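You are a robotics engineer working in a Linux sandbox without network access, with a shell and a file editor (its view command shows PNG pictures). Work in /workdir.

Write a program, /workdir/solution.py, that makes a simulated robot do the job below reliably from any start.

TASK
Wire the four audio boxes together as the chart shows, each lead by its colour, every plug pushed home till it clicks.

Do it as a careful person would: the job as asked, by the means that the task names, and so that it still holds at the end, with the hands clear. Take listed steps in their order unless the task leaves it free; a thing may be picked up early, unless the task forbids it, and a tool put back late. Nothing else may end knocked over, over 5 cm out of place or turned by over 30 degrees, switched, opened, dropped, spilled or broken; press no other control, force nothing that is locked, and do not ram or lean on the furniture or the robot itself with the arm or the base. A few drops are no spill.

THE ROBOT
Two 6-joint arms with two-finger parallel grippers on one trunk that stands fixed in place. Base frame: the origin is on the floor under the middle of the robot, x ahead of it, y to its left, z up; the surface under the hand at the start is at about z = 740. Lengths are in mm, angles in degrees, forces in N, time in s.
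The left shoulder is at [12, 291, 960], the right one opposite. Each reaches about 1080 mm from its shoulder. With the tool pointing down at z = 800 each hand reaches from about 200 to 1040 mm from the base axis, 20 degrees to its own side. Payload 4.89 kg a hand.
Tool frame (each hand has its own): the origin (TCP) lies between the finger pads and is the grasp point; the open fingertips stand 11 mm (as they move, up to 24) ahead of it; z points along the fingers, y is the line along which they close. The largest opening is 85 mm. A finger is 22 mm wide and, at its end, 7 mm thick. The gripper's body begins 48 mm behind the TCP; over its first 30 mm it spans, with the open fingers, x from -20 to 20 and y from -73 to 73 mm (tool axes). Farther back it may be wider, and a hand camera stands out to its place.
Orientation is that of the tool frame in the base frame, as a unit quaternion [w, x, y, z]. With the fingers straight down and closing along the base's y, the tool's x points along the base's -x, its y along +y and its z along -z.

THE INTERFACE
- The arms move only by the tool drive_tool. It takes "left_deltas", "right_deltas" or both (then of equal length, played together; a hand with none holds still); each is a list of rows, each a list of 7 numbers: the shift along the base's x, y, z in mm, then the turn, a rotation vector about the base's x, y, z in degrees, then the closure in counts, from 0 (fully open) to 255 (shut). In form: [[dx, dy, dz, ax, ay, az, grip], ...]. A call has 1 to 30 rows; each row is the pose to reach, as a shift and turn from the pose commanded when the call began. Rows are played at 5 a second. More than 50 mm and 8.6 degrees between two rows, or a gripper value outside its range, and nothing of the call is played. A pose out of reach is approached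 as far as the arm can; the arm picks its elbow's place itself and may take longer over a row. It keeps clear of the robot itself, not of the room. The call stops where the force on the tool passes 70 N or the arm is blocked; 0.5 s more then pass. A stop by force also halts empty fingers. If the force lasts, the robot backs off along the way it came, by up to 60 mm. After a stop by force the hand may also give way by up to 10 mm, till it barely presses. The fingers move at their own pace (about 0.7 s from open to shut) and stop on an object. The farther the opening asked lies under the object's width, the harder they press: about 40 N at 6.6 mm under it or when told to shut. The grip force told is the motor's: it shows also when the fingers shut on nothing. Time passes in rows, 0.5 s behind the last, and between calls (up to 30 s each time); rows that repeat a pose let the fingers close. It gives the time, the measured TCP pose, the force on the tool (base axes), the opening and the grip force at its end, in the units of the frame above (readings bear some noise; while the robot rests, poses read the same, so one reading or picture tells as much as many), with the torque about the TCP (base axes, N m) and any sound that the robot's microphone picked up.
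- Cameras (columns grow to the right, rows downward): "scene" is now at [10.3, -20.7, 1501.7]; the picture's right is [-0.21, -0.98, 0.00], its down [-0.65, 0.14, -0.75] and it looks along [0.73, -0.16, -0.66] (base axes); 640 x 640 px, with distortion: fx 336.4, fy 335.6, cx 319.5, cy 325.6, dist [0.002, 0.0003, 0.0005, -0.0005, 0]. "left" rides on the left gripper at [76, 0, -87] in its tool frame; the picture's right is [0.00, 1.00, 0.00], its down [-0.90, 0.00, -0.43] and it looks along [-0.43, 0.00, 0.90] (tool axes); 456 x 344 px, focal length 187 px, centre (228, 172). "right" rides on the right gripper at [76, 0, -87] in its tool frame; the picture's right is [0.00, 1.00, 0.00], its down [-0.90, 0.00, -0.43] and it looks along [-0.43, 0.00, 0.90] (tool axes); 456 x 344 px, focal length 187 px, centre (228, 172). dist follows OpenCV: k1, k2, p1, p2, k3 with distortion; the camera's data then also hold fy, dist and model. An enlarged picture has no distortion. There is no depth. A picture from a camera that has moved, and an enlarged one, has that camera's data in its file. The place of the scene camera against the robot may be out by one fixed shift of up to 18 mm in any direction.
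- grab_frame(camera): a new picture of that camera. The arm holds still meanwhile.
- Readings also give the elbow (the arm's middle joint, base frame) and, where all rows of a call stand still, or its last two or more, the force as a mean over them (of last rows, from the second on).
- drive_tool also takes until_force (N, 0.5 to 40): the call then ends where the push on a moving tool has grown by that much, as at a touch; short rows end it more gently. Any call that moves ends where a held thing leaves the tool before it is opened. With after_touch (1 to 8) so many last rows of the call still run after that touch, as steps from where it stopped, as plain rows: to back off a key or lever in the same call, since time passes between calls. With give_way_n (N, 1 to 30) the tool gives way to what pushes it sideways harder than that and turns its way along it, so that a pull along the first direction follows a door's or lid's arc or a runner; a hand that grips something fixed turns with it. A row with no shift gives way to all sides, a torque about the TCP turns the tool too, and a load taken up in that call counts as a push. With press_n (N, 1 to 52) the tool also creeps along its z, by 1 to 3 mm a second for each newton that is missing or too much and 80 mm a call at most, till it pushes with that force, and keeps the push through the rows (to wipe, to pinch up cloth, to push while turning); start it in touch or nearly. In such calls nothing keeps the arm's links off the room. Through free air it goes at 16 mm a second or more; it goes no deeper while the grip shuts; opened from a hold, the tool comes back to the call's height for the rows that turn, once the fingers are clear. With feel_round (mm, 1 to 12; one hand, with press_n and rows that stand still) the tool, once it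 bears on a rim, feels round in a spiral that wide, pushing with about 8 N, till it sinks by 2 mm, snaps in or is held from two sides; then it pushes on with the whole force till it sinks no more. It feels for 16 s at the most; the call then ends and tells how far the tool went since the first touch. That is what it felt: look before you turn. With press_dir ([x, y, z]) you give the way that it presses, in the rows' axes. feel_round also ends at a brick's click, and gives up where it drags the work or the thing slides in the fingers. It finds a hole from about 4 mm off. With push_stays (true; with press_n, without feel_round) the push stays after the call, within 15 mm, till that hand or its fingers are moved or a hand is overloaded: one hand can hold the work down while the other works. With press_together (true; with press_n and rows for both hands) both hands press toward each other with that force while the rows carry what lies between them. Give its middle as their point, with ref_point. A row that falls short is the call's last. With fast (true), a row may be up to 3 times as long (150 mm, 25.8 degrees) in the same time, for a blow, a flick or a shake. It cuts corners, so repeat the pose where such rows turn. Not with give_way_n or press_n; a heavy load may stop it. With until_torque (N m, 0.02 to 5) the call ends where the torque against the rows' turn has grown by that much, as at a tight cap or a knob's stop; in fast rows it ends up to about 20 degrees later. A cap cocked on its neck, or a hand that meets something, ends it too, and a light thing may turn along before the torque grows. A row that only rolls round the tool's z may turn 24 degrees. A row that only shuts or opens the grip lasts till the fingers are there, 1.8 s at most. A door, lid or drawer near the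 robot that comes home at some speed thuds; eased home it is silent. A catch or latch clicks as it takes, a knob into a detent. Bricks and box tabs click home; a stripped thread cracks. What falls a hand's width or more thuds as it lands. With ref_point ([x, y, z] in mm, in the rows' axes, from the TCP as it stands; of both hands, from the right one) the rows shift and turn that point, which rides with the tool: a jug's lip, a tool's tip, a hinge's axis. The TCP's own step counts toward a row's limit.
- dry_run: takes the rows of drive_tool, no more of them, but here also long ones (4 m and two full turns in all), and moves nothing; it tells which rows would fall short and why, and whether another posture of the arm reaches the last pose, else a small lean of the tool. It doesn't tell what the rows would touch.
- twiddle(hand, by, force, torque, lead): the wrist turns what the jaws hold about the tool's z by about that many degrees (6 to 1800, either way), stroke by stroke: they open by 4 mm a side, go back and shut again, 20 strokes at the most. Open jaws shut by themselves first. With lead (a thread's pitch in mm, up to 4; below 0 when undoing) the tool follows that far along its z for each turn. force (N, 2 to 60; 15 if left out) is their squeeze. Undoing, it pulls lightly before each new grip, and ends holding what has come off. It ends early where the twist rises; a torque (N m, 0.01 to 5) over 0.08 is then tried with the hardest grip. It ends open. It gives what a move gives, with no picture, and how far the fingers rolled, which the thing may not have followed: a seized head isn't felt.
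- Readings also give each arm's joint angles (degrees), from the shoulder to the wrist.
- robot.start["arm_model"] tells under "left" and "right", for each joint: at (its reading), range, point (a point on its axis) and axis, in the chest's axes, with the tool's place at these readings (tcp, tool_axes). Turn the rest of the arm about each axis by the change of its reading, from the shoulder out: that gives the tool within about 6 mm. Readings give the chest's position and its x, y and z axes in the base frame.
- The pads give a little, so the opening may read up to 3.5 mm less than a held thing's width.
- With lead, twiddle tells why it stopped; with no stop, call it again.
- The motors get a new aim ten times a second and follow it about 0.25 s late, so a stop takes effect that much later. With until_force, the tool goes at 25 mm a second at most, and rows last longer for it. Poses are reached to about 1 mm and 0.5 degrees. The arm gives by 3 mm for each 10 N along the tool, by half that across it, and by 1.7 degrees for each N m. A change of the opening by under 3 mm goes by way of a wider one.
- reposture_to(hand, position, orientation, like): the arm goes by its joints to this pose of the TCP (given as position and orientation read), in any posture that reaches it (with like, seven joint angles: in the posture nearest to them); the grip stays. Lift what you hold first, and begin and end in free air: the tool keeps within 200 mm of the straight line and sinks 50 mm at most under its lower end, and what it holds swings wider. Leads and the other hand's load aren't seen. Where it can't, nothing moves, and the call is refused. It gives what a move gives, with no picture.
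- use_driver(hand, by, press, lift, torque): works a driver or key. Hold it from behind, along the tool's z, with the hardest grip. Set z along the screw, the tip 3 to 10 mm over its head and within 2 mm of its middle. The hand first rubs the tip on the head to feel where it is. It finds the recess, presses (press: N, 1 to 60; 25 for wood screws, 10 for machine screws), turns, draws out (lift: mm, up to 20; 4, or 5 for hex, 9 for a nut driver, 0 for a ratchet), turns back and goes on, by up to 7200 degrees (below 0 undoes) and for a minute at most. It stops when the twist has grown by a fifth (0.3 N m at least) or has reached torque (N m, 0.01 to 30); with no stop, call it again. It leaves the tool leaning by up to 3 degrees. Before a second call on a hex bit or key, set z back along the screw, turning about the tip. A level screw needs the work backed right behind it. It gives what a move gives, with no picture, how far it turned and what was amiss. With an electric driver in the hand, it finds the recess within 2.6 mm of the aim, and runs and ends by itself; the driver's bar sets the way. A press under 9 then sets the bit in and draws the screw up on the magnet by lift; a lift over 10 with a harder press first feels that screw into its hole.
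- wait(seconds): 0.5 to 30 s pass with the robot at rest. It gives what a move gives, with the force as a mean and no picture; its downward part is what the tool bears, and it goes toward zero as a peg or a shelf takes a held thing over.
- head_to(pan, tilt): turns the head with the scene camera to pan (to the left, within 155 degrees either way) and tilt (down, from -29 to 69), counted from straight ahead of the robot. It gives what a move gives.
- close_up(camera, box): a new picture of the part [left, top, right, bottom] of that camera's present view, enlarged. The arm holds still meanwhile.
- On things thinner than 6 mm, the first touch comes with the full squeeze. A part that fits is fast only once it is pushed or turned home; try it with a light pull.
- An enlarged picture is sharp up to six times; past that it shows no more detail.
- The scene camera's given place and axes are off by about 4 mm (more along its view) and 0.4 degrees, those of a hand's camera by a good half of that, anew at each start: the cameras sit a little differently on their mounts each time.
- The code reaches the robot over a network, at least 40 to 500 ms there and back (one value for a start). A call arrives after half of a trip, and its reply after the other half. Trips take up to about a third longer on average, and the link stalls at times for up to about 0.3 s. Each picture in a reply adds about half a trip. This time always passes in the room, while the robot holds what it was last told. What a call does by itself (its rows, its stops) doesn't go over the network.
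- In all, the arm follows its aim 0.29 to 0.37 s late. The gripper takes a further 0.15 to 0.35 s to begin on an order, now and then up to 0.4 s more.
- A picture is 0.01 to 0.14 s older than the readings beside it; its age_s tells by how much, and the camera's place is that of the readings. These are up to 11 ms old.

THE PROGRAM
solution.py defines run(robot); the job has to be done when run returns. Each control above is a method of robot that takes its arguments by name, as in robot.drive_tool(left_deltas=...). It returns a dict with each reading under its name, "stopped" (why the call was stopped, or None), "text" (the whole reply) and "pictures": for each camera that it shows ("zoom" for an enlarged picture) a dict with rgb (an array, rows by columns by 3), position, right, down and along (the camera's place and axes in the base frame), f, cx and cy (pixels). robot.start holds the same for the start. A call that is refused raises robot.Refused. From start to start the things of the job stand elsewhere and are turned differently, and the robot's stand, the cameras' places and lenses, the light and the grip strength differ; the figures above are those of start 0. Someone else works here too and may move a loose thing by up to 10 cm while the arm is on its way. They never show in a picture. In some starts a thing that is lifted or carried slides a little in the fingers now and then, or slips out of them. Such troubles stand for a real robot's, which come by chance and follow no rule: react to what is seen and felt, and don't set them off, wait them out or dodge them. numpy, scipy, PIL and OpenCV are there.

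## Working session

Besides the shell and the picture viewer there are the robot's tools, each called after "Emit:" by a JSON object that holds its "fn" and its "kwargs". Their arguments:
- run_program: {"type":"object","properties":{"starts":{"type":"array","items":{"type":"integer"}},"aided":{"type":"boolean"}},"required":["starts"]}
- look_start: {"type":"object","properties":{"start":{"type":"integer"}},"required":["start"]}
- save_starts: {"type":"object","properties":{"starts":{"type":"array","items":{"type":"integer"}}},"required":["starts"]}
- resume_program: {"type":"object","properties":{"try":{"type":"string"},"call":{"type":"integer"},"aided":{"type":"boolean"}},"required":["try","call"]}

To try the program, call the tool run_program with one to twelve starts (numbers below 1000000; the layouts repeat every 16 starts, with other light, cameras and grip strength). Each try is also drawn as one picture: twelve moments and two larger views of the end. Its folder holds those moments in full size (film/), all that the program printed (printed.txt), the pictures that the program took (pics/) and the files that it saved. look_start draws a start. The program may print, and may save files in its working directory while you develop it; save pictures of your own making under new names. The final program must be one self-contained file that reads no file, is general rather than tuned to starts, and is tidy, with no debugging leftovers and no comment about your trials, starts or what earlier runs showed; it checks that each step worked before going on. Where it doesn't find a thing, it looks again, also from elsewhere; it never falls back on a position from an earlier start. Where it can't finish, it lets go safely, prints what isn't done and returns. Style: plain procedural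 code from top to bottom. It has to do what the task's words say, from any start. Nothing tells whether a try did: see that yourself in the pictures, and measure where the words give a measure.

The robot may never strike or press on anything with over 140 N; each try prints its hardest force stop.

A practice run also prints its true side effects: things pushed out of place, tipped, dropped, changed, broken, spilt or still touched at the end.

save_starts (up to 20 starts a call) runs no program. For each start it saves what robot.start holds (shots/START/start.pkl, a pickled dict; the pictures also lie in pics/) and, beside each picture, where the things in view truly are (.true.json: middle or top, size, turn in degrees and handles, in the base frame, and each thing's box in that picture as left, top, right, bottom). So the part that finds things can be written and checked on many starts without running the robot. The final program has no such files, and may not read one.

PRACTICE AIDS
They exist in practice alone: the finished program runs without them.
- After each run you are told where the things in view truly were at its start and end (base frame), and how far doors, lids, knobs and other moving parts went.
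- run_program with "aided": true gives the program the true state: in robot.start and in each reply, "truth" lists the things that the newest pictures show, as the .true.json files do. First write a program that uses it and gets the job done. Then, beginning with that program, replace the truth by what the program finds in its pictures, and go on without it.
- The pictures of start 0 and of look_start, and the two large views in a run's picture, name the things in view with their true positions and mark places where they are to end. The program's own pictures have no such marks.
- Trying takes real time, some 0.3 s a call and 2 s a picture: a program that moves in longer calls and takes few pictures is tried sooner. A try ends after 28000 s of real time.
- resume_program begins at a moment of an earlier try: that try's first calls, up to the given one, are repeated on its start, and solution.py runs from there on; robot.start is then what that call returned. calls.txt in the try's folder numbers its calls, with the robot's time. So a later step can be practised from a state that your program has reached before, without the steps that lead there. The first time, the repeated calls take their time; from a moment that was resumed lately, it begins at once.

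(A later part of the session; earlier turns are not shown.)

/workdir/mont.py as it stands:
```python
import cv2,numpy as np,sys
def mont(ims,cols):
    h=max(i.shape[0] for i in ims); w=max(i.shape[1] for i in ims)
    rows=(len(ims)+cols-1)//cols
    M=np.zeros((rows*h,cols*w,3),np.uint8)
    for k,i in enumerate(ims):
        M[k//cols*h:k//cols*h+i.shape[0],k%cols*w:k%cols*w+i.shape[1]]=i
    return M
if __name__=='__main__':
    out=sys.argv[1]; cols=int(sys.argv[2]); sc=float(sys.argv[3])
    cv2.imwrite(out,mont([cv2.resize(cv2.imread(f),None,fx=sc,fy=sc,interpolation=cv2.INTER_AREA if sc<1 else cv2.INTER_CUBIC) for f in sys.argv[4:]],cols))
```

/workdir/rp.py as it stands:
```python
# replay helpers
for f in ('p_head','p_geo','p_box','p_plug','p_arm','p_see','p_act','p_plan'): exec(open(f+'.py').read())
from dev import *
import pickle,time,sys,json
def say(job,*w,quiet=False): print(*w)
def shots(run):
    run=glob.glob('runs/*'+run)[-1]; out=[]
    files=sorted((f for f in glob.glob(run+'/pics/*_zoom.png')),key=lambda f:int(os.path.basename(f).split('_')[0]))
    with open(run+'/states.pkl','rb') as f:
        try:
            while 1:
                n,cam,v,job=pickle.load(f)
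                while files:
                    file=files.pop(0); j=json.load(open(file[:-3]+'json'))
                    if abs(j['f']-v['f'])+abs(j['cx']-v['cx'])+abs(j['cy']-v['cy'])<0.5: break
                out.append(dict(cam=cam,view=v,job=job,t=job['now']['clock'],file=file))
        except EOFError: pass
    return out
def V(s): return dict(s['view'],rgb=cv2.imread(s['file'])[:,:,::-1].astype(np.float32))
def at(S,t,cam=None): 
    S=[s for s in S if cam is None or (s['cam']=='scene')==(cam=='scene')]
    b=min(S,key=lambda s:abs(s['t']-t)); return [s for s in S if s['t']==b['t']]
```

```bash
cd /workdir && grep -v "push\|    tone\|    head\|    conv\|    batt\|  box\|  in \|calview\|  held\|  home" runs/035_start139/log.txt | cut -c1-170
```

```text
   4 box tone control [ 808. -163.  -42.] (([ 805.8, -152.7,  -44.7]), ([1., 1., 1., 1., 1.]))
   4 box headphone amp [ 672. -288.  -45.] (([ 672.4, -287.8,  -44.6]), ([1., 1., 1.]))
   4 box converter [932. -25. -45.] (([914.5, -10.3, -41.6]), ([1., 1.]))
   4 box battery [ 574. -387.  -45.] (([ 573.8, -387.7,  -44.6]), ([1., 1.]))
  25 cal right [ 0.03 -0.04  0.09 -0.51  0.2  -0.9 ] 765.54 {'head': ([ 665. , -275.6,  -44.8]), 'tone': ([ 798.8, -140.9,  -44.8])} 0.08 10 [0.09 0.15]
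  31 cal scene [ 0.31 -0.24 -0.   -6.19 12.64 -1.58] 0.04
  50 cal left [ 0.22 -0.13 -0.04  2.84 -2.79 -4.76] 765.95 {'head': ([ 663.9, -276.4,  -45.1]), 'tone': ([ 798.3, -141.6,  -44.9])} 0.11 9 [0.03 0.12]
  56 survey 0 [('r', 2.0), ('w', 2.0), ('r', 2.0), ('w', 2.0), ('r', 2.0), ('y', 2.0), ('y', 2.0), ('r', 2.0), ('w', 2.0), ('w', 2.0), ('y', 2.0), ('y', 2.0)]
  56 order [2, 3, 1, 0, 4, 5] 3.8 [0. 0.]
  56 white s,d,yaw 81 152 -1 -> ('tone control', 2) ['right', 22, 0, 643, 7]
  75   look [ 0.3  1.3 -1.2] z 5.8 dyaw 0 tilt 4 sc 2.05 fit 0.96
  84   grip [0, 0, 24, 0] True w 13.1
 124 survey 1 [('r', 2.0), ('r', 2.0), ('r', 2.0), ('y', 2.0), ('y', 2.0), ('r', 2.0), ('y', 2.0), ('w', 2.0), ('w', 2.0), ('w', 2.0), ('y', 2.0)]
 124   ends [(70, -1), (55, 2.0), (5, 2.0), (58, 2.0), (6, 2.0), (61, 0.9), (60, 0.8)]
 124 white s,d,yaw 122 136 -67 -> ('headphone amp', 0) ['right', 22, 0, 639, 7]
 139   look [-0.3  0.3 -0.9] z 6.1 dyaw -2 tilt -2 sc 2.05 fit 0.82
 148   grip [0, 0, 24, 0] True w 13.1
 187 survey 2 [('r', 2.0), ('r', 2.0), ('y', 2.0), ('y', 2.0), ('r', 2.0), ('w', 2.0), ('w', 2.0), ('y', 2.0), ('y', 1.9), ('r', 1.9)]
 187 order [1, 0, 3, 4, 5] 4.7 [0.6 0.4]
 187 red s,d,yaw -147 102 13 -> ('tone control', 1) ['left', 22, 0, 727, 7]
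 204   look [ 0.7  0.2 -2.6] z 4.4 dyaw -3 tilt 3 sc 2.05 fit 0.84
 213   grip [0, 0, 24, 0] True w 13.3
 253 survey 3 [('r', 2.0), ('y', 2.0), ('y', 2.0), ('r', 2.0), ('w', 2.0), ('y', 2.0), ('y', 1.9), ('r', 1.9), ('w', 1.8)]
 253   ends [(70, -1), (58, 2.0), (4, 2.0), (57, 1.9), (4, 2.0), (18, 0.9), (65, 0.4)]
 253 red s,d,yaw -184 104 57 -> ('converter', 1) ['left', 22, 0, 737, 7]
 268   look [-1.  -1.3 -2. ] z 5.0 dyaw 0 tilt 4 sc 2.05 fit 0.88
 277   grip [0, 0, 24, 0] True w 12.8
 313 survey 4 [('r', 2.0), ('y', 2.0), ('y', 2.0), ('y', 2.0), ('y', 2.0), ('w', 1.9), ('r', 1.9), ('w', 1.6)]
 313 order [0, 3, 4, 5] 3.1 [4.2 0.7]
 313   pairing -25
 313 white s,d,yaw -93 95 5 -> ('tone control', 0) ['right', 22, 0, 725, 7]
 330   look [ 0.3  0.1 -1.3] z 5.7 dyaw -1 tilt 4 sc 2.05 fit 1.0
 339   grip [0, 0, 24, 0] True w 12.8
 377 survey 5 [('y', 2.0), ('y', 2.0), ('y', 2.0), ('y', 2.0), ('r', 1.9), ('r', 1.9), ('w', 1.9)]
 377   ends [(50, -1), (6, 1.9), (6, 1.9), (46, 0.8), (48, 0.5)]
 377 white s,d,yaw -26 68 -9 -> ('converter', 0) ['left', 22, 0, 748, 5]
 386   look [-1.3 -0.4  1.4] z 8.4 dyaw 1 tilt 2 sc 1.98 fit 1.0
 394   grip [14, 2, 18, 2] True w 12.6
 436 survey 6 [('y', 2.0), ('y', 2.0), ('y', 2.0), ('y', 2.0), ('r', 2.0), ('r', 1.9)]
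 436 order [5, 3, 4] 6.1 [0. 0.]
 436 yellow s,d,yaw 291 152 -17 -> ('headphone amp', 2) ['right', 22, 0, 430, 7]
 446   look [ 1.9 -0.3 -2.7] z 3.3 dyaw -1 tilt 5 sc 2.03 fit 0.92
 456   grip [0, 0, 22, 0] True w 11.0
 492 survey 7 [('y', 2.0), ('r', 2.0), ('r', 1.9), ('y', 1.9), ('y', 1.8)]
 492   ends [(65, -1), (6, 2.0), (45, 1.9), (35, 1.8), (6, 2.0), (36, 1.7), (59, 0.6)]
 492 yellow s,d,yaw 362 142 -30 -> ('battery', 1) ['right', 22, 0, 328, 7]
 506   look [ 0.8 -0.5 -2.3] z 3.7 dyaw -2 tilt 6 sc 1.98 fit 0.84
 516   grip [0, 0, 22, 0] True w 11.4
 551 survey 8 [('y', 2.0), ('r', 2.0), ('y', 1.9), ('r', 1.9)]
 551 order [4, 3] 8.6 [1.  3.2]
 551   pairing -17
 551 yellow s,d,yaw 213 171 69 -> ('tone control', 4) ['right', 22, 0, 575, 7]
 565   look [ 2.   0.5 -0.9] z 5.1 dyaw 3 tilt 4 sc 2.04 fit 0.98
 574   grip [0, 0, 22, 0] True w 11.2
 615 survey 9 [('r', 2.0), ('r', 1.9), ('y', 1.5)]
 615   ends [(50, -1), (30, 1.5), (14, 1.2), (28, 0.8), (31, 0.5)]
 615 yellow s,d,yaw 142 36 8 -> ('battery', 0) ['right', 22, 0, 515, -12]
 626   look [ 1.5  0.7 -0.1] z 5.9 dyaw -1 tilt -1 sc 1.85 fit 0.84
 626   blocked False 191 -13
 628   best pull cord 168
 643   draw cord 0 168 87 teth 0 to 127 42 short -0.3 w 2.7
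 658 survey 9 [('r', 2.0), ('r', 1.9), ('y', 1.7)]
 658   ends [(50, -1), (12, 1.7), (12, 1.7), (38, 0.7), (41, 0.4)]
 658 yellow s,d,yaw 133 62 -21 -> ('battery', 0) ['right', 22, 0, 546, 7]
 670   look [1.6 3.  0.6] z 6.6 dyaw 7 tilt 2 sc 1.99 fit 1.0
 678   grip [9, 0, 16, 0] True w 11.3
 719 survey 10 [('r', 2.0), ('r', 2.0)]
 719 order [3] 9.5 [7.3 7.7]
 719   pairing -7
 719 red s,d,yaw -56 87 -97 -> ('tone control', 3) ['left', 15, 0, 789, 0]
 735   look [-9.6 -1.4  2.9] z 9.9 dyaw 11 tilt -12 sc 1.63 fit 0.9
 735   blocked False 28 14
 740   best pull pin 99
 758   draw pin 24 99 33 teth 0 to -95 124 short -0.2 w 6.6
 773 survey 10 [('r', 2.0), ('r', 2.0)]
 773 order [3] 5.4 [5.3 4.1]
 773   pairing -13
 773 red s,d,yaw 10 112 -69 -> ('headphone amp', 1) ['left', 22, 0, 716, 7]
 788   look [-0.3  0.5 -1.4] z 5.6 dyaw 1 tilt 4 sc 2.05 fit 0.8
 797   grip [0, 0, 24, 0] True w 13.0
 842 survey 11 [('r', 1.3)]
 842   ends [(50, -1), (10, 1.3), (10, 1.3)]
 842 red s,d,yaw -105 50 29 -> ('tone control', 3) ['right', 15, 0, 732, -2]
 856   look [-1.7 -0.3 -2.3] z 4.7 dyaw -4 tilt -3 sc 2.05 fit 0.82
 866   grip [8, 0, 18, 0] True w 13.3
 868    stop: row 4 (right hand): the force on the tool changed by as much as was asked; the  {'until_force': 3.5}
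 870    pull [0.7, 0.0, 0.6]
 872    stop: row 3 (right hand): the force on the tool changed by as much as was asked; the  {'until_force': 3.5}
 876    stop: row 4 (right hand): the force on the tool changed by as much as was asked; the  {'until_force': 3.5}
 877    pull [1.5, 0.5, 0.4]
 881    stop: row 8 (right hand): the force on the tool changed by as much as was asked; the  {'until_force': 3.5}
 898 survey 11 []
 898   ends [(50, -1), (12, 1.1), (18, 0.6)]
 898 red s,d,yaw -117 65 50 -> ('tone control', 3) ['right', 22, 0, 731, 5]
 912   look [-10.1  -0.2   1.9] z 8.9 dyaw -6 tilt -11 sc 1.73 fit 0.88
 912   blocked True 98 12
 916   best pull cord 101
 924    stop: row 7 (right hand): the force on the tool changed by as much as was asked; the  {'until_force': 5}
 924    touch [ 0.9 -0.1 -0.4]
 930   draw cord 0 101 106 teth 0 to -131 51 short -0.4 w 3.1
 945 survey 11 []
 945   ends [(50, -1), (13, 1.1), (18, 0.6)]
 945 red s,d,yaw -117 67 52 -> ('tone control', 3) ['right', 22, 0, 729, 6]
 959   look [-9.8 -0.8  0.8] z 7.8 dyaw -6 tilt -14 sc 1.87 fit 0.56
 959   blocked False 174 13
 962   best pull cord 164
 962   blockers [((2.5), ('tone control', 0)), ((0.6), ('converter', 1))]
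 962   spot 0.8 -6 130
 979 seated ('tone control', 0) right 22 0 [-0.2  0.7  0.2] 2.04 0.86
 991    out 40.0 [-0.1, -0.4, 0.8]
1017 survey 10 [('w', 2.0), ('r', 1.7)]
1017   ends [(50, -1), (6, 1.7), (6, 1.7), (38, 0.6), (37, 0.5)]
1017 red s,d,yaw -106 76 40 -> ('tone control', 3) ['right', 22, 0, 720, 7]
1028   look [-2.5  0.2 -1.4] z 5.6 dyaw -1 tilt -3 sc 2.05 fit 0.8
1037   grip [2, 2, 20, 0] True w 14.1
1043    stop: row 2 (right hand): the force on the tool changed by as much as was asked; the  {'until_force': 3.5}
1064 survey 10 [('w', 1.6), ('r', 1.6)]
1064   ends [(50, -1), (7, 1.6), (7, 1.6), (33, 0.7), (35, 0.5)]
1064 red s,d,yaw -112 79 50 -> ('tone control', 3) ['right', 22, 0, 722, 7]
1078   look [-6.1 -1.1  1.2] z 8.2 dyaw -3 tilt -6 sc 2.03 fit 0.9
1078   blocked True 8 28
1081   best pull pin 70
1095   draw pin 0 70 33 teth 0 to -82 55 short -0.2 w 6.4
1110 survey 10 [('w', 2.0), ('r', 1.7)]
1110   ends [(50, -1), (6, 1.7), (6, 1.7), (39, 0.6), (17, 0.9)]
1110 red s,d,yaw -100 68 40 -> ('tone control', 3) ['right', 22, 0, 717, 7]
1123   look [-3.7 -0.1  0.2] z 7.2 dyaw 3 tilt -5 sc 2.05 fit 0.8
1132   grip [3, 2, 20, 0] True w 13.6
1174 survey 11 [('w', 1.9)]
1174   ends [(50, -1), (17, 1.9), (48, 0.6), (48, 0.6), (48, 0.9)]
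1174 white s,d,yaw 29 58 -139 -> ('tone control', 0) ['right', 15, 0, 729, -14]
1189    off [ 1.  5. 15.] 
1190    off [ 3.  5. 21.] 
1190   look [-23.4   0.5   1.8] z 8.8 dyaw -5 tilt -5 sc 2.04 fit 0.52
1192    off [24. -1. 19.] 
1192   look [-0.7 -0.1 -1. ] z 7.8 dyaw 0 tilt -5 sc 2.04 fit 0.52
1192   blocked False 19 0
1197   best pull pin 410
1197   blockers [((0.6), ('tone control', 2)), ((3.7), ('tone control', 3)), ((1.3), ('tone control', 4))]
1197   spot 1.1 0 145
1211 seated ('tone control', 3) right 22 0 [ 3.2  0.8 -0.2] 1.58 0.52
1224    out 40.2 [0.7, 0.2, -0.6]
1234    stop: row 6 (right hand): the force on the tool changed by as much as was asked; the  {'until_force': 4}
1248 survey 10 [('w', 2.0), ('r', 1.7)]
1248   ends [(50, -1), (12, 2.0), (12, 2.0), (44, 0.8), (46, 0.5)]
1248 white s,d,yaw 40 105 -91 -> ('tone control', 0) ['left', 22, 0, 746, 7]
1260   look [-12.3  -0.9   2.7] z 9.7 dyaw 14 tilt -12 sc 2.04 fit 0.58
1262   look [1.7 1.  2.9] z 12.6 dyaw -1 tilt -14 sc 2.0 fit 0.82
1271   grip [12, 2, 18, 2] True w 13.3
1315 survey 11 [('r', 1.9)]
1315   ends [(50, -1), (8, 1.9), (43, 0.6), (42, 0.7), (44, 0.6)]
1315 red s,d,yaw -6 77 125 -> ('tone control', 3) ['right', 15, 0, 635, -2]
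1331   look [1.3 0.6 0. ] z 7.0 dyaw 4 tilt 0 sc 1.5 fit 0.0
1340   grip [13, 2, 18, 0] True w 13.1
1342    stop: row 4 (right hand): the force on the tool changed by as much as was asked; the  {'until_force': 3.5}
1344    pull [0.5, 3.0, -0.6]
1351    stop: row 3 (right hand): the force on the tool changed by as much as was asked; the  {'until_force': 3.5}
1371 survey 11 [('r', 1.7)]
1371   ends [(50, -1), (10, 1.7), (38, 0.8), (42, 0.6), (40, 0.7)]
1371 red s,d,yaw -6 88 129 -> ('tone control', 3) ['right', 15, 0, 633, 5]
1386   look [ 0.3 -5.1  2. ] z 9.0 dyaw -17 tilt -7 sc 1.96 fit 0.68
1386   blocked True 46 2
1391   best pull relief 170
1391   blockers [((2.1), ('tone control', 1)), ((1.8), ('tone control', 2))]
1391   spot 2.4 31 145
1406 seated ('tone control', 1) right 22 0 [ 3.4  0.4 -0.1] 1.81 0.52
1419    out 40.6 [-0.3, -0.4, 0.2]
1422    stop: row 6 (right hand): the force on the tool changed by as much as was asked; the  {'until_force': 3.5}
1424    stop: row 2 (right hand): the force on the tool changed by as much as was asked; the  {'until_force': 3.5}
1428    stop: row 16 (right hand): the force on the tool changed by as much as was asked; the {'until_force': 4}
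1442 survey 10 [('r', 1.7), ('r', 1.7)]
1442   ends [(56, -1), (25, 1.7), (25, 1.7), (25, 1.7), (36, 0.8), (51, 0.6)]
1442 red s,d,yaw -11 99 105 -> ('tone control', 3) ['right', 22, 0, 620, 7]
1458   look [ 0.4 -4.7  1. ] z 8.0 dyaw -9 tilt 1 sc 1.85 fit 0.56
1458   blocked False 96 15
1462   best pull relief 34
1476   draw relief 0 34 27 teth 0 to 30 92 short -0.3 w 7.5
1492 survey 10 [('r', 1.8), ('r', 1.6)]
1492   ends [(54, -1), (25, 1.8), (26, 1.6), (25, 1.8), (30, 1.0), (47, 0.9)]
1492 red s,d,yaw 3 34 -43 -> ('tone control', 3) ['right', 22, 0, 731, -13]
1506   look [0.7 1.  0. ] z 7.0 dyaw 5 tilt -4 sc 1.54 fit 0.78
1506   blocked False 367 -14
1509   best pull relief 143
1509   blockers [((5.0), ('tone control', 2))]
1509   spot 0.9 -10 145
1523 seated ('tone control', 2) right 22 0 [3.1 0.2 0.2] 1.82 0.58
1536    out 40.4 [-0.3, -0.6, 0.3]
1560 survey 9 [('r', 1.9), ('w', 1.8), ('r', 1.7)]
1560   ends [(63, -1), (32, 1.9), (34, 1.7), (58, 0.9), (58, 0.9), (63, 0.4)]
1560 red s,d,yaw 8 36 -49 -> ('tone control', 3) ['right', 22, 0, 737, 7]
1574   look [0.6 0.4 0.1] z 7.1 dyaw 2 tilt -2 sc 2.02 fit 0.98
1583   grip [0, 0, 24, 0] True w 13.4
1623 survey 10 [('w', 1.7), ('r', 1.6)]
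1623   ends [(50, -1), (23, 1.6), (39, 0.9), (39, 0.5), (43, 0.6)]
1623 red s,d,yaw 6 82 87 -> ('tone control', 1) ['right', 22, 0, 678, 4]
1637   look [-1.7 -1.4 -0.2] z 6.8 dyaw 7 tilt 4 sc 1.78 fit 0.68
1637   blocked False 31 2
1641   best pull relief 197
1655    stop: row 6 (right hand): the force on the tool changed by as much as was asked; the  {'until_force': 3.5}
1655   draw relief 0 197 27 teth 0 to 46 81 short 0.4 w 7.3
1670 survey 10 [('r', 1.8), ('w', 1.7)]
1670   ends [(50, -1), (15, 1.8), (46, 0.9), (48, 0.9), (45, 0.7)]
1670 red s,d,yaw 12 76 93 -> ('tone control', 1) ['right', 15, 0, 688, 4]
1683   look [ 1.2 -1.5  0. ] z 7.0 dyaw -1 tilt 2 sc 1.79 fit 0.68
1692   grip [15, 0, 18, 2] True w 13.5
1695    stop: row 5 (right hand): the force on the tool changed by as much as was asked; the  {'until_force': 3.5}
1696    pull [-0.4, 0.5, -0.1]
1701    stop: row 10 (right hand): the force on the tool changed by as much as was asked; the {'until_force': 3.5}
1706    stop: row 3 (right hand): the force on the tool changed by as much as was asked; the  {'until_force': 3.5}
1707    pull [1.4, 1.7, 0.4]
1738    stop: row 7 (right hand): the force on the tool changed by as much as was asked; the  {'until_force': 4}
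1752 survey 10 [('w', 1.7), ('r', 1.6)]
1752   ends [(50, -1), (16, 1.6), (41, 0.5)]
1752 red s,d,yaw -2 49 63 -> ('tone control', 1) ['right', 22, 0, 678, 0]
1765   look [-2.  0.  0.] z 7.0 dyaw -2 tilt 0 sc 1.68 fit 0.0
1765   blocked True 31 1
1768   best pull cord 189
1768   blockers [((0.8), ('tone control', 3))]
1782    stop: row 7 (right hand): the force on the tool changed by as much as was asked; the  {'until_force': 3.5}
1782   draw cord 0 189 104 teth 0 to 26 69 short -0.3 w 2.8
1797 survey 10 [('w', 1.7), ('r', 1.5)]
1797   ends [(50, -1), (24, 1.5), (38, 0.9)]
1797 red s,d,yaw 5 57 57 -> ('tone control', 1) ['right', 15, 0, 688, -2]
1810   look [-8.8  0.6  1.1] z 8.1 dyaw 4 tilt -9 sc 2.02 fit 0.78
1810   blocked False 86 -3
1814   best pull cord 220
1814   blockers [((1.3), ('tone control', 3))]
1814   spot 1.3 0 145
1828 seated ('tone control', 3) right 22 0 [ 3.2  0.7 -0.1] 1.64 0.62
1841    out 40.1 [0.3, 0.7, 0.6]
1865 survey 9 [('w', 1.7), ('r', 1.7)]
1865   ends [(42, -1), (35, 1.7), (40, 1.2), (40, 0.5), (42, 0.4)]
1865 red s,d,yaw 9 127 51 -> ('tone control', 1) ['right', 22, 0, 678, 7]
1878   look [-1.6 -0.7  0.4] z 7.4 dyaw 2 tilt -4 sc 1.9 fit 0.92
1887   grip [13, 0, 18, 2] True w 13.1
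1932 survey 10 [('w', 1.7), ('r', 1.6)]
1932   ends [(50, -1), (35, 1.1), (39, 0.7), (40, 0.6)]
1932 white s,d,yaw -10 50 39 -> ('tone control', 2) ['right', 22, 0, 644, 7]
1944   look [-5.5 -1.7  2.3] z 9.3 dyaw -6 tilt -4 sc 1.49 fit 0.56
1944   blocked False 479 13
1947   best pull relief 159
1954    stop: row 7 (right hand): the force on the tool changed by as much as was asked; the  {'until_force': 5}
1954    touch [-0.9  0.5  6.3]
1954    wider 6.4
1966    stop: row 6 (right hand): the force on the tool changed by as much as was asked; the  {'until_force': 3.5}
1966   draw relief 0 159 26 teth 0 to -2 109 short 1.4 w 5.5
1980 survey 10 [('w', 1.7), ('r', 1.6)]
1980   ends [(50, -1), (32, 1.4), (42, 0.5), (39, 0.8)]
1980 white s,d,yaw -2 68 28 -> ('tone control', 2) ['right', 22, 0, 643, 7]
1992   look [-1.3  0.9  0.4] z 7.4 dyaw -3 tilt 4 sc 1.67 fit 0.68
1992   blocked False 347 21
1994   best pull relief 85
2002    stop: row 7 (right hand): the force on the tool changed by as much as was asked; the  {'until_force': 5}
2002    touch [-0.3  0.   2.7]
2002    wider 2.7
2012    stop: row 4 (right hand): the force on the tool changed by as much as was asked; the  {'until_force': 3.5}
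2012   draw relief 0 85 26 teth 0 to -5 107 short 1.9 w 2.7
2028 survey 10 [('w', 2.0), ('r', 1.5)]
2028   ends [(50, -1), (8, 2.0), (8, 2.0), (52, 0.6), (27, 0.6)]
2028 white s,d,yaw -3 83 33 -> ('tone control', 2) ['right', 22, 0, 643, 7]
2039   look [ 0.  -0.7  0. ] z 7.0 dyaw -2 tilt 0 sc 2.04 fit 0.0
2048   grip [14, 0, 18, 2] True w 13.9
2090 survey 11 [('r', 1.8)]
2090   ends [(50, -1), (12, 1.8), (18, 0.9)]
2090 red s,d,yaw 8 26 67 -> ('tone control', 3) ['right', 35, 0, 595, -3]
2104   look [-0.8  0.   2. ] z 9.0 dyaw 5 tilt -5 sc 1.7 fit 0.56
2104   blocked False 112 1
2108   best pull cord 538
2108   blockers [((0.3), ('tone control', 1)), ((2.0), ('tone control', 2))]
2108   spot 0.7 -10 115
2124 seated ('tone control', 2) right 22 0 [2.9 0.3 0.3] 1.81 0.58
2136    out 40.9 [-0.3, 0.0, 0.7]
2160 survey 10 [('w', 1.9), ('r', 1.6)]
2160   ends [(50, -1), (16, 1.6), (21, 0.8), (20, 0.7)]
2160 red s,d,yaw 12 30 45 -> ('tone control', 3) ['right', 22, 0, 620, 5]
2173   look [ 0.7 -0.7  0. ] z 7.0 dyaw 6 tilt 0 sc 1.84 fit 0.0
2178    stop: row 7 (right hand): the force on the tool changed by as much as was asked; the  {'until_force': 5}
2178    touch [-0.8  0.3  4.1]
2178   grip [13, 0, 18, 2] False w 18.5
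2192 survey 10 [('w', 1.9), ('r', 1.3)]
2192   ends [(50, -1), (18, 1.3), (20, 0.8), (27, 0.7), (24, 0.7)]
2192 red s,d,yaw 9 23 57 -> ('tone control', 3) ['right', 35, 0, 595, -1]
2206   look [ 0.1 -0.4  0.4] z 7.4 dyaw 6 tilt -6 sc 1.77 fit 0.9
2206   blocked True 26 1
2209   best pull cord 186
2209   blockers [((0.3), ('tone control', 1))]
2219    stop: row 7 (right hand): the force on the tool changed by as much as was asked; the  {'until_force': 5}
2219    touch [ 0.5 -0.2  3.2]
2219    wider 3.2
2230   draw cord 0 186 134 teth 0 to 37 38 short 0.0 w 2.5
2236    stop: row 4 (right hand): the force on the tool changed by as much as was asked; the  {'until_force': 2.5}
2237    pull [0.6, -0.9, -2.3]
2252 survey 10 [('w', 1.7), ('r', 1.5)]
2252   ends [(50, -1), (16, 1.5), (18, 0.9)]
2252 red s,d,yaw -21 25 -159 -> ('tone control', 3) ['right', 15, 0, 769, -18]
2266    off [-7.  9. 33.] 
2266   look [ 7.3 -0.6  0. ] z 7.0 dyaw 22 tilt 0 sc 1.27 fit 0.0
2268    off [-10.  23.  31.] 
2268   look [ 0.  -0.7  0. ] z 7.0 dyaw 2 tilt 0 sc 1.11 fit 0.0
2276 survey 10 [('w', 1.7), ('r', 1.5)]
2276   ends [(50, -1), (17, 1.5), (30, 0.9)]
2276 red s,d,yaw -22 26 -157 -> ('tone control', 3) ['right', 15, 0, 772, -18]
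2289    off [-5.  9. 34.] 
2289   look [ 8.  -2.7  0. ] z 7.0 dyaw 20 tilt 0 sc 1.33 fit 0.0
2291    off [-9. 24. 32.] 
2291   look [-3.4  1.4  0. ] z 7.0 dyaw 4 tilt 0 sc 1.15 fit 0.0
2291   blocked False 404 -17
2296   best pull pin 1887
2296   blockers [((2.7), ('tone control', 1))]
2296   spot 0.7 -21 130
2312 seated ('tone control', 1) right 22 0 [ 3.6  0.1 -0.1] 1.59 0.58
2324    out 40.9 [0.0, -0.7, 1.0]
2334    stop: row 5 (right hand): the force on the tool changed by as much as was asked; the  {'until_force': 4}
2348 survey 9 [('r', 2.0), ('w', 1.7), ('r', 1.5)]
2348   ends [(57, -1), (28, 2.0), (35, 1.5), (36, 0.9), (62, 0.7), (57, 0.6)]
2348 red s,d,yaw -14 104 -9 -> ('tone control', 3) ['right', 22, 0, 657, 7]
2362   look [-7.1 -3.1  3. ] z 10.0 dyaw -12 tilt 10 sc 2.04 fit 0.7
2371   grip [7, 0, 18, 0] True w 12.8
2418 survey 10 [('w', 1.7), ('r', 1.4)]
2418   ends [(50, -1), (26, 1.4)]
2418 red s,d,yaw -23 52 123 -> ('tone control', 1) ['right', 15, 0, 688, 1]
2433   look [-8.5 -0.3  2.6] z 9.6 dyaw -25 tilt -14 sc 1.8 fit 0.76
2436   look [ 1.9 -0.4 -0.5] z 9.2 dyaw 2 tilt -15 sc 1.8 fit 0.72
2436   blocked False 146 13
2440   best pull relief 450
2440   blockers []
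2448    stop: row 3 (right hand): the force on the tool changed by as much as was asked; the  {'until_force': 5}
2448    touch [ 2.8  2.9 15.7]
2448    wider 16.2
2453    stop: row 5 (right hand): the force on the tool changed by as much as was asked; the  {'until_force': 5}
2453    touch [1.3 2.  9.7]
2453   draw relief 0 450 27 teth 1 to -44 41 short 10.0 w 28.7
2469 survey 10 [('w', 1.7)]
2469   ends [(50, -1), (26, 0.7)]
2517   ends [(50, -1), (24, 2.0), (51, 0.7)]
2517 red s,d,yaw -17 42 113 -> ('tone control', 1) ['right', 15, 0, 688, -3]
2526   look [-2.5  9.6  2.2] z 9.2 dyaw -8 tilt -16 sc 1.63 fit 0.74
2535   grip [48, 2, 18, 2] True w 13.5
2579 survey 11 [('w', 1.7)]
2579   ends [(50, -1), (33, 1.5), (42, 0.5), (44, 0.5)]
2579 white s,d,yaw 25 54 0 -> ('tone control', 2) ['right', 35, 0, 630, -2]
2590   look [-1.1  0.7  0.2] z 7.2 dyaw -2 tilt 2 sc 1.77 fit 0.8
2599   grip [12, -3, 18, 2] True w 13.6
2603    stop: row 6 (right hand): the force on the tool changed by as much as was asked; the  {'until_force': 3.5}
2604    pull [0.6, -1.7, 0.6]
2609    stop: row 10 (right hand): the force on the tool changed by as much as was asked; the {'until_force': 3.5}
2614    stop: row 5 (right hand): the force on the tool changed by as much as was asked; the  {'until_force': 3.5}
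2615    pull [0.0, -1.8, 0.0]
2620    stop: row 10 (right hand): the force on the tool changed by as much as was asked; the {'until_force': 3.5}
2637 survey 11 [('w', 1.7)]
2637   ends [(50, -1), (32, 1.6), (44, 0.5), (43, 0.7)]
2637 white s,d,yaw 26 75 5 -> ('tone control', 2) ['right', 22, 0, 643, 7]
2649   look [-1.9  0.5  1. ] z 8.0 dyaw 0 tilt -3 sc 1.77 fit 1.0
2649   blocked True 0 15
2651   best pull cord 212
2651   blockers [((0.4), ('tone control', 3))]
2668   draw cord 0 212 57 teth 0 to 7 151 short 1.5 w 0.0
2682 survey 11 [('w', 1.7)]
2682   ends [(50, -1), (13, 1.7), (13, 1.8), (46, 0.5), (50, 0.4)]
2682 white s,d,yaw 26 73 7 -> ('tone control', 2) ['right', 22, 0, 644, 7]
2694   look [-1.2  0.9 -0.3] z 6.7 dyaw -3 tilt 3 sc 2.02 fit 0.98
2703   grip [0, 0, 24, 0] True w 13.8
2706    stop: row 5 (right hand): the force on the tool changed by as much as was asked; the  {'until_force': 3.5}
2707    pull [1.3, -2.8, 0.0]
2712    stop: row 9 (right hand): the force on the tool changed by as much as was asked; the  {'until_force': 3.5}
2716    stop: row 3 (right hand): the force on the tool changed by as much as was asked; the  {'until_force': 3.5}
2717    pull [-0.5, -0.7, 2.4]
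2722    stop: row 10 (right hand): the force on the tool changed by as much as was asked; the {'until_force': 3.5}
2739 survey 11 [('w', 1.7)]
2739   ends [(50, -1), (13, 1.7), (13, 1.7), (45, 0.5), (47, 0.3)]
2739 white s,d,yaw 36 83 13 -> ('tone control', 2) ['right', 22, 0, 643, 7]
2750   look [ 1.3 -0.6 -0.4] z 6.6 dyaw -3 tilt 3 sc 1.97 fit 0.94
2750   blocked True 0 19
2752   best pull cord 297
2752   blockers [((0.4), ('tone control', 3)), ((0.7), ('tone control', 4))]
2761    wider 2.6
2767    stop: row 7 (right hand): the force on the tool changed by as much as was asked; the  {'until_force': 5}
2767    touch [-0.6  0.3  4. ]
2774   draw cord 0 297 55 teth 0 to 26 155 short 4.0 w 0.0
2789 survey 11 [('w', 1.7)]
2789   ends [(50, -1), (32, 1.6), (44, 0.4), (45, 0.3)]
2789 white s,d,yaw 34 79 0 -> ('tone control', 2) ['right', 22, 0, 643, 7]
2800   look [-3.4  1.5  1.6] z 8.6 dyaw 3 tilt -6 sc 1.9 fit 0.98
2809   grip [1, 2, 24, 0] True w 13.2
2812    stop: row 5 (right hand): the force on the tool changed by as much as was asked; the  {'until_force': 3.5}
2814    pull [1.7, -1.7, 0.4]
2819    stop: row 10 (right hand): the force on the tool changed by as much as was asked; the {'until_force': 3.5}
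2823    stop: row 4 (right hand): the force on the tool changed by as much as was asked; the  {'until_force': 3.5}
2824    pull [0.7, -0.3, -1.0]
2829    stop: row 10 (right hand): the force on the tool changed by as much as was asked; the {'until_force': 3.5}
2838    stop: row 7 (right hand): the force on the tool changed by as much as was asked; the  {'until_force': 2.5}
2839    pull [0.8, -1.7, -0.2]
2852 survey 11 [('w', 1.8)]
2852   ends [(50, -1), (12, 1.8), (13, 1.8), (47, 0.5), (27, 0.5)]
2852 white s,d,yaw 29 86 13 -> ('tone control', 2) ['right', 22, 0, 643, 7]
2863   look [ 1.9 -1.4 -0.8] z 6.2 dyaw -3 tilt -1 sc 1.96 fit 0.84
2863   blocked True 2 19
2866   best pull cord 153
2866   blockers [((0.4), ('tone control', 3)), ((0.6), ('tone control', 4))]
2879   draw cord 0 153 61 teth 0 to 48 86 short -0.2 w 0.0
2893 survey 11 [('w', 1.8)]
2893   ends [(50, -1), (12, 1.8), (12, 1.7), (46, 0.5), (27, 0.5)]
2893 white s,d,yaw 29 86 13 -> ('tone control', 2) ['right', 22, 0, 643, 7]
2906   look [ 1.6 -0.9 -0.3] z 6.7 dyaw -3 tilt 3 sc 2.02 fit 1.0
2911    stop: row 7 (right hand): the force on the tool changed by as much as was asked; the  {'until_force': 5}
2911    touch [-1.4  0.   1.1]
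2915   grip [2, 2, 24, 0] True w 13.8
2918    stop: row 5 (right hand): the force on the tool changed by as much as was asked; the  {'until_force': 3.5}
2919    pull [2.0, -1.5, 0.5]
2924    stop: row 10 (right hand): the force on the tool changed by as much as was asked; the {'until_force': 3.5}
2928    stop: row 3 (right hand): the force on the tool changed by as much as was asked; the  {'until_force': 3.5}
2930    pull [2.4, -1.5, 0.4]
2935    stop: row 10 (right hand): the force on the tool changed by as much as was asked; the {'until_force': 3.5}
2943    stop: row 7 (right hand): the force on the tool changed by as much as was asked; the  {'until_force': 2.5}
2945    pull [1.1, -0.3, -1.4]
2958 survey 11 [('w', 1.7)]
2958   ends [(50, -1), (13, 1.7), (13, 1.7), (46, 0.5), (26, 0.6)]
2958 white s,d,yaw 28 88 13 -> ('tone control', 2) ['right', 22, 0, 643, 7]
2969   look [-1.5  0.6  0.7] z 7.7 dyaw -1 tilt -1 sc 1.92 fit 1.0
2969   blocked True 3 23
2971   best pull cord 296
2971   blockers [((0.4), ('tone control', 3)), ((0.7), ('tone control', 4))]
2988   draw cord 0 296 57 teth 0 to 19 168 short 1.0 w 0.0
3002 survey 11 [('w', 1.8)]
3002   ends [(50, -1), (12, 1.8), (12, 1.8), (47, 0.5), (28, 0.5)]
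3002 white s,d,yaw 29 89 15 -> ('tone control', 2) ['right', 22, 0, 643, 7]
3013   look [ 1.6 -0.8 -0.1] z 6.9 dyaw -3 tilt 3 sc 2.03 fit 1.0
3022   grip [2, 2, 24, 0] True w 13.8
3059    gap tone 2 0.3 1.5 1.0
3059    gap tone 3 0.4 1.6 0.9
3059    gap tone 4 0.6 1.6 1.0
3059    gap tone 1 1.0 1.6 0.7
3059    gap tone 0 0.7 1.5 1.0
3059    gap head 2 0.7 1.7 0.9
3059    gap head 1 0.6 1.5 0.8
3059    gap head 0 0.5 1.8 1.0
3059    gap conv 1 0.6 1.5 0.8
3059    gap conv 0 0.7 1.5 0.9
3059    gap batt 1 0.6 1.6 1.0
3059    gap batt 0 0.6 1.6 1.0
3059 troubles [0, 1, 0, 5, 10, 0, 15, 0, 0, 1, 0, 0]
```

View /workdir/runs/035_start139/film.png

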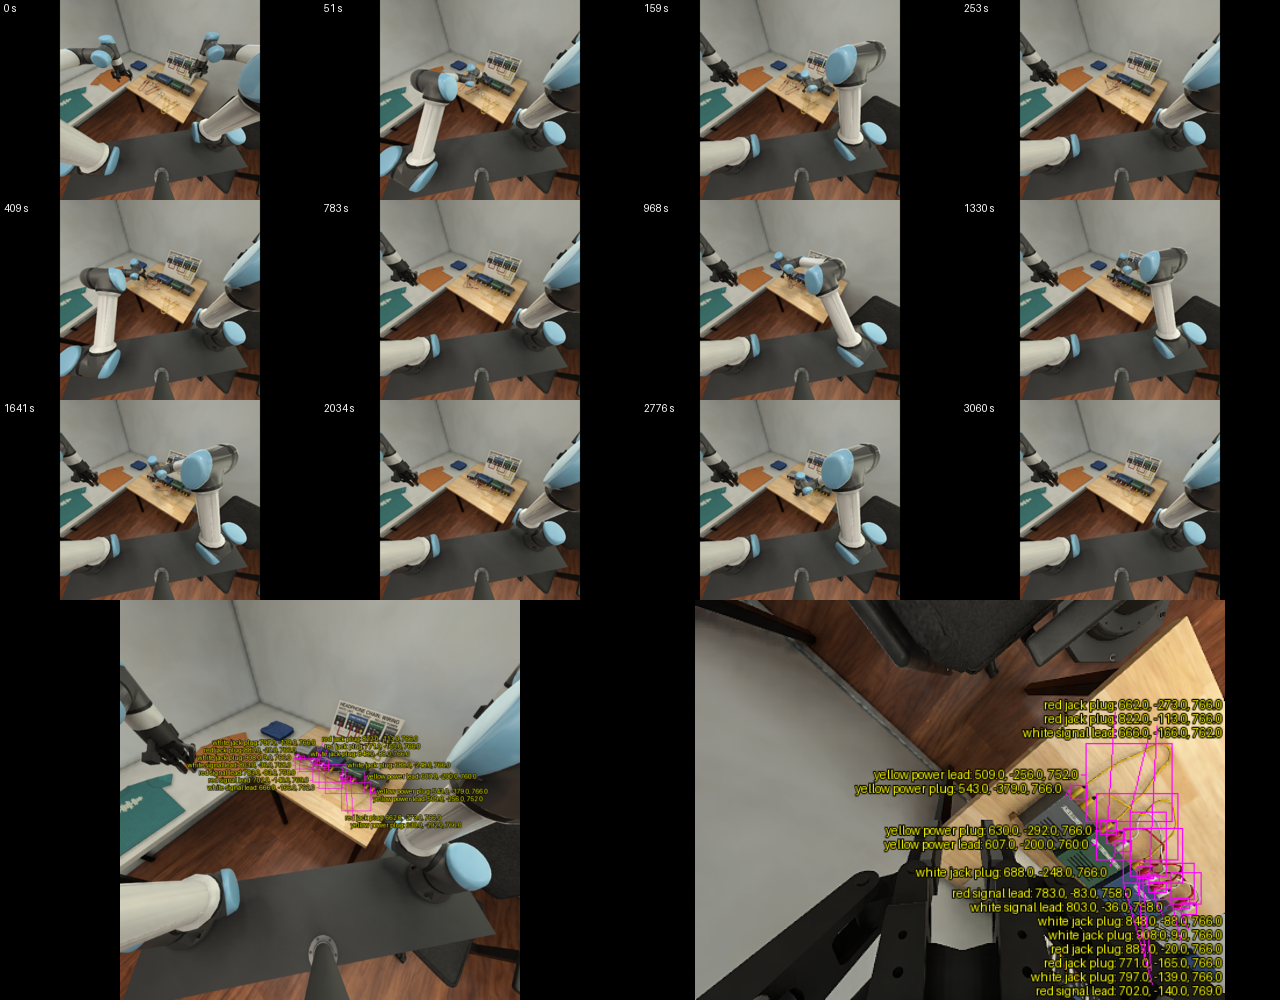

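```bash
cd /workdir && cat top.py && python top.py 035_start139:56,124,187,253,313,377,436,719,773,842,898,1017
```

```text
# top.py RUN:t,t ... top-down survey pictures
import sys,cv2,numpy as np,glob
from rp import *
from mont import mont
ims=[]
for arg in sys.argv[1:]:
    run,ts=arg.split(':'); S=shots(run); S=[s for s in S if s['cam']=='scene' and 'scene' in s['job']['mounts']]
    for t in map(int,ts.split(',')):
        L=at(S,t,'scene')[:4]
        job=dict(L[0]['job']); g=row_point(job,*np.meshgrid(np.arange(-300,440,1/1.2),np.arange(-40,250,1/1.2)))+4*UP
        im=np.zeros(g.shape,np.float32)
        for s in L:
            v=V(s); m=in_view(v,g,2); im[m]=sample(v,g[m])
        im=np.ascontiguousarray(im[:,:,::-1]).astype(np.uint8); cv2.putText(im,f"{run[-3:]} {L[0]['t']:.0f}",(4,340),0,.7,(255,0,255),2); ims.append(im)
cv2.imwrite('v/a.png',mont(ims,2))
```

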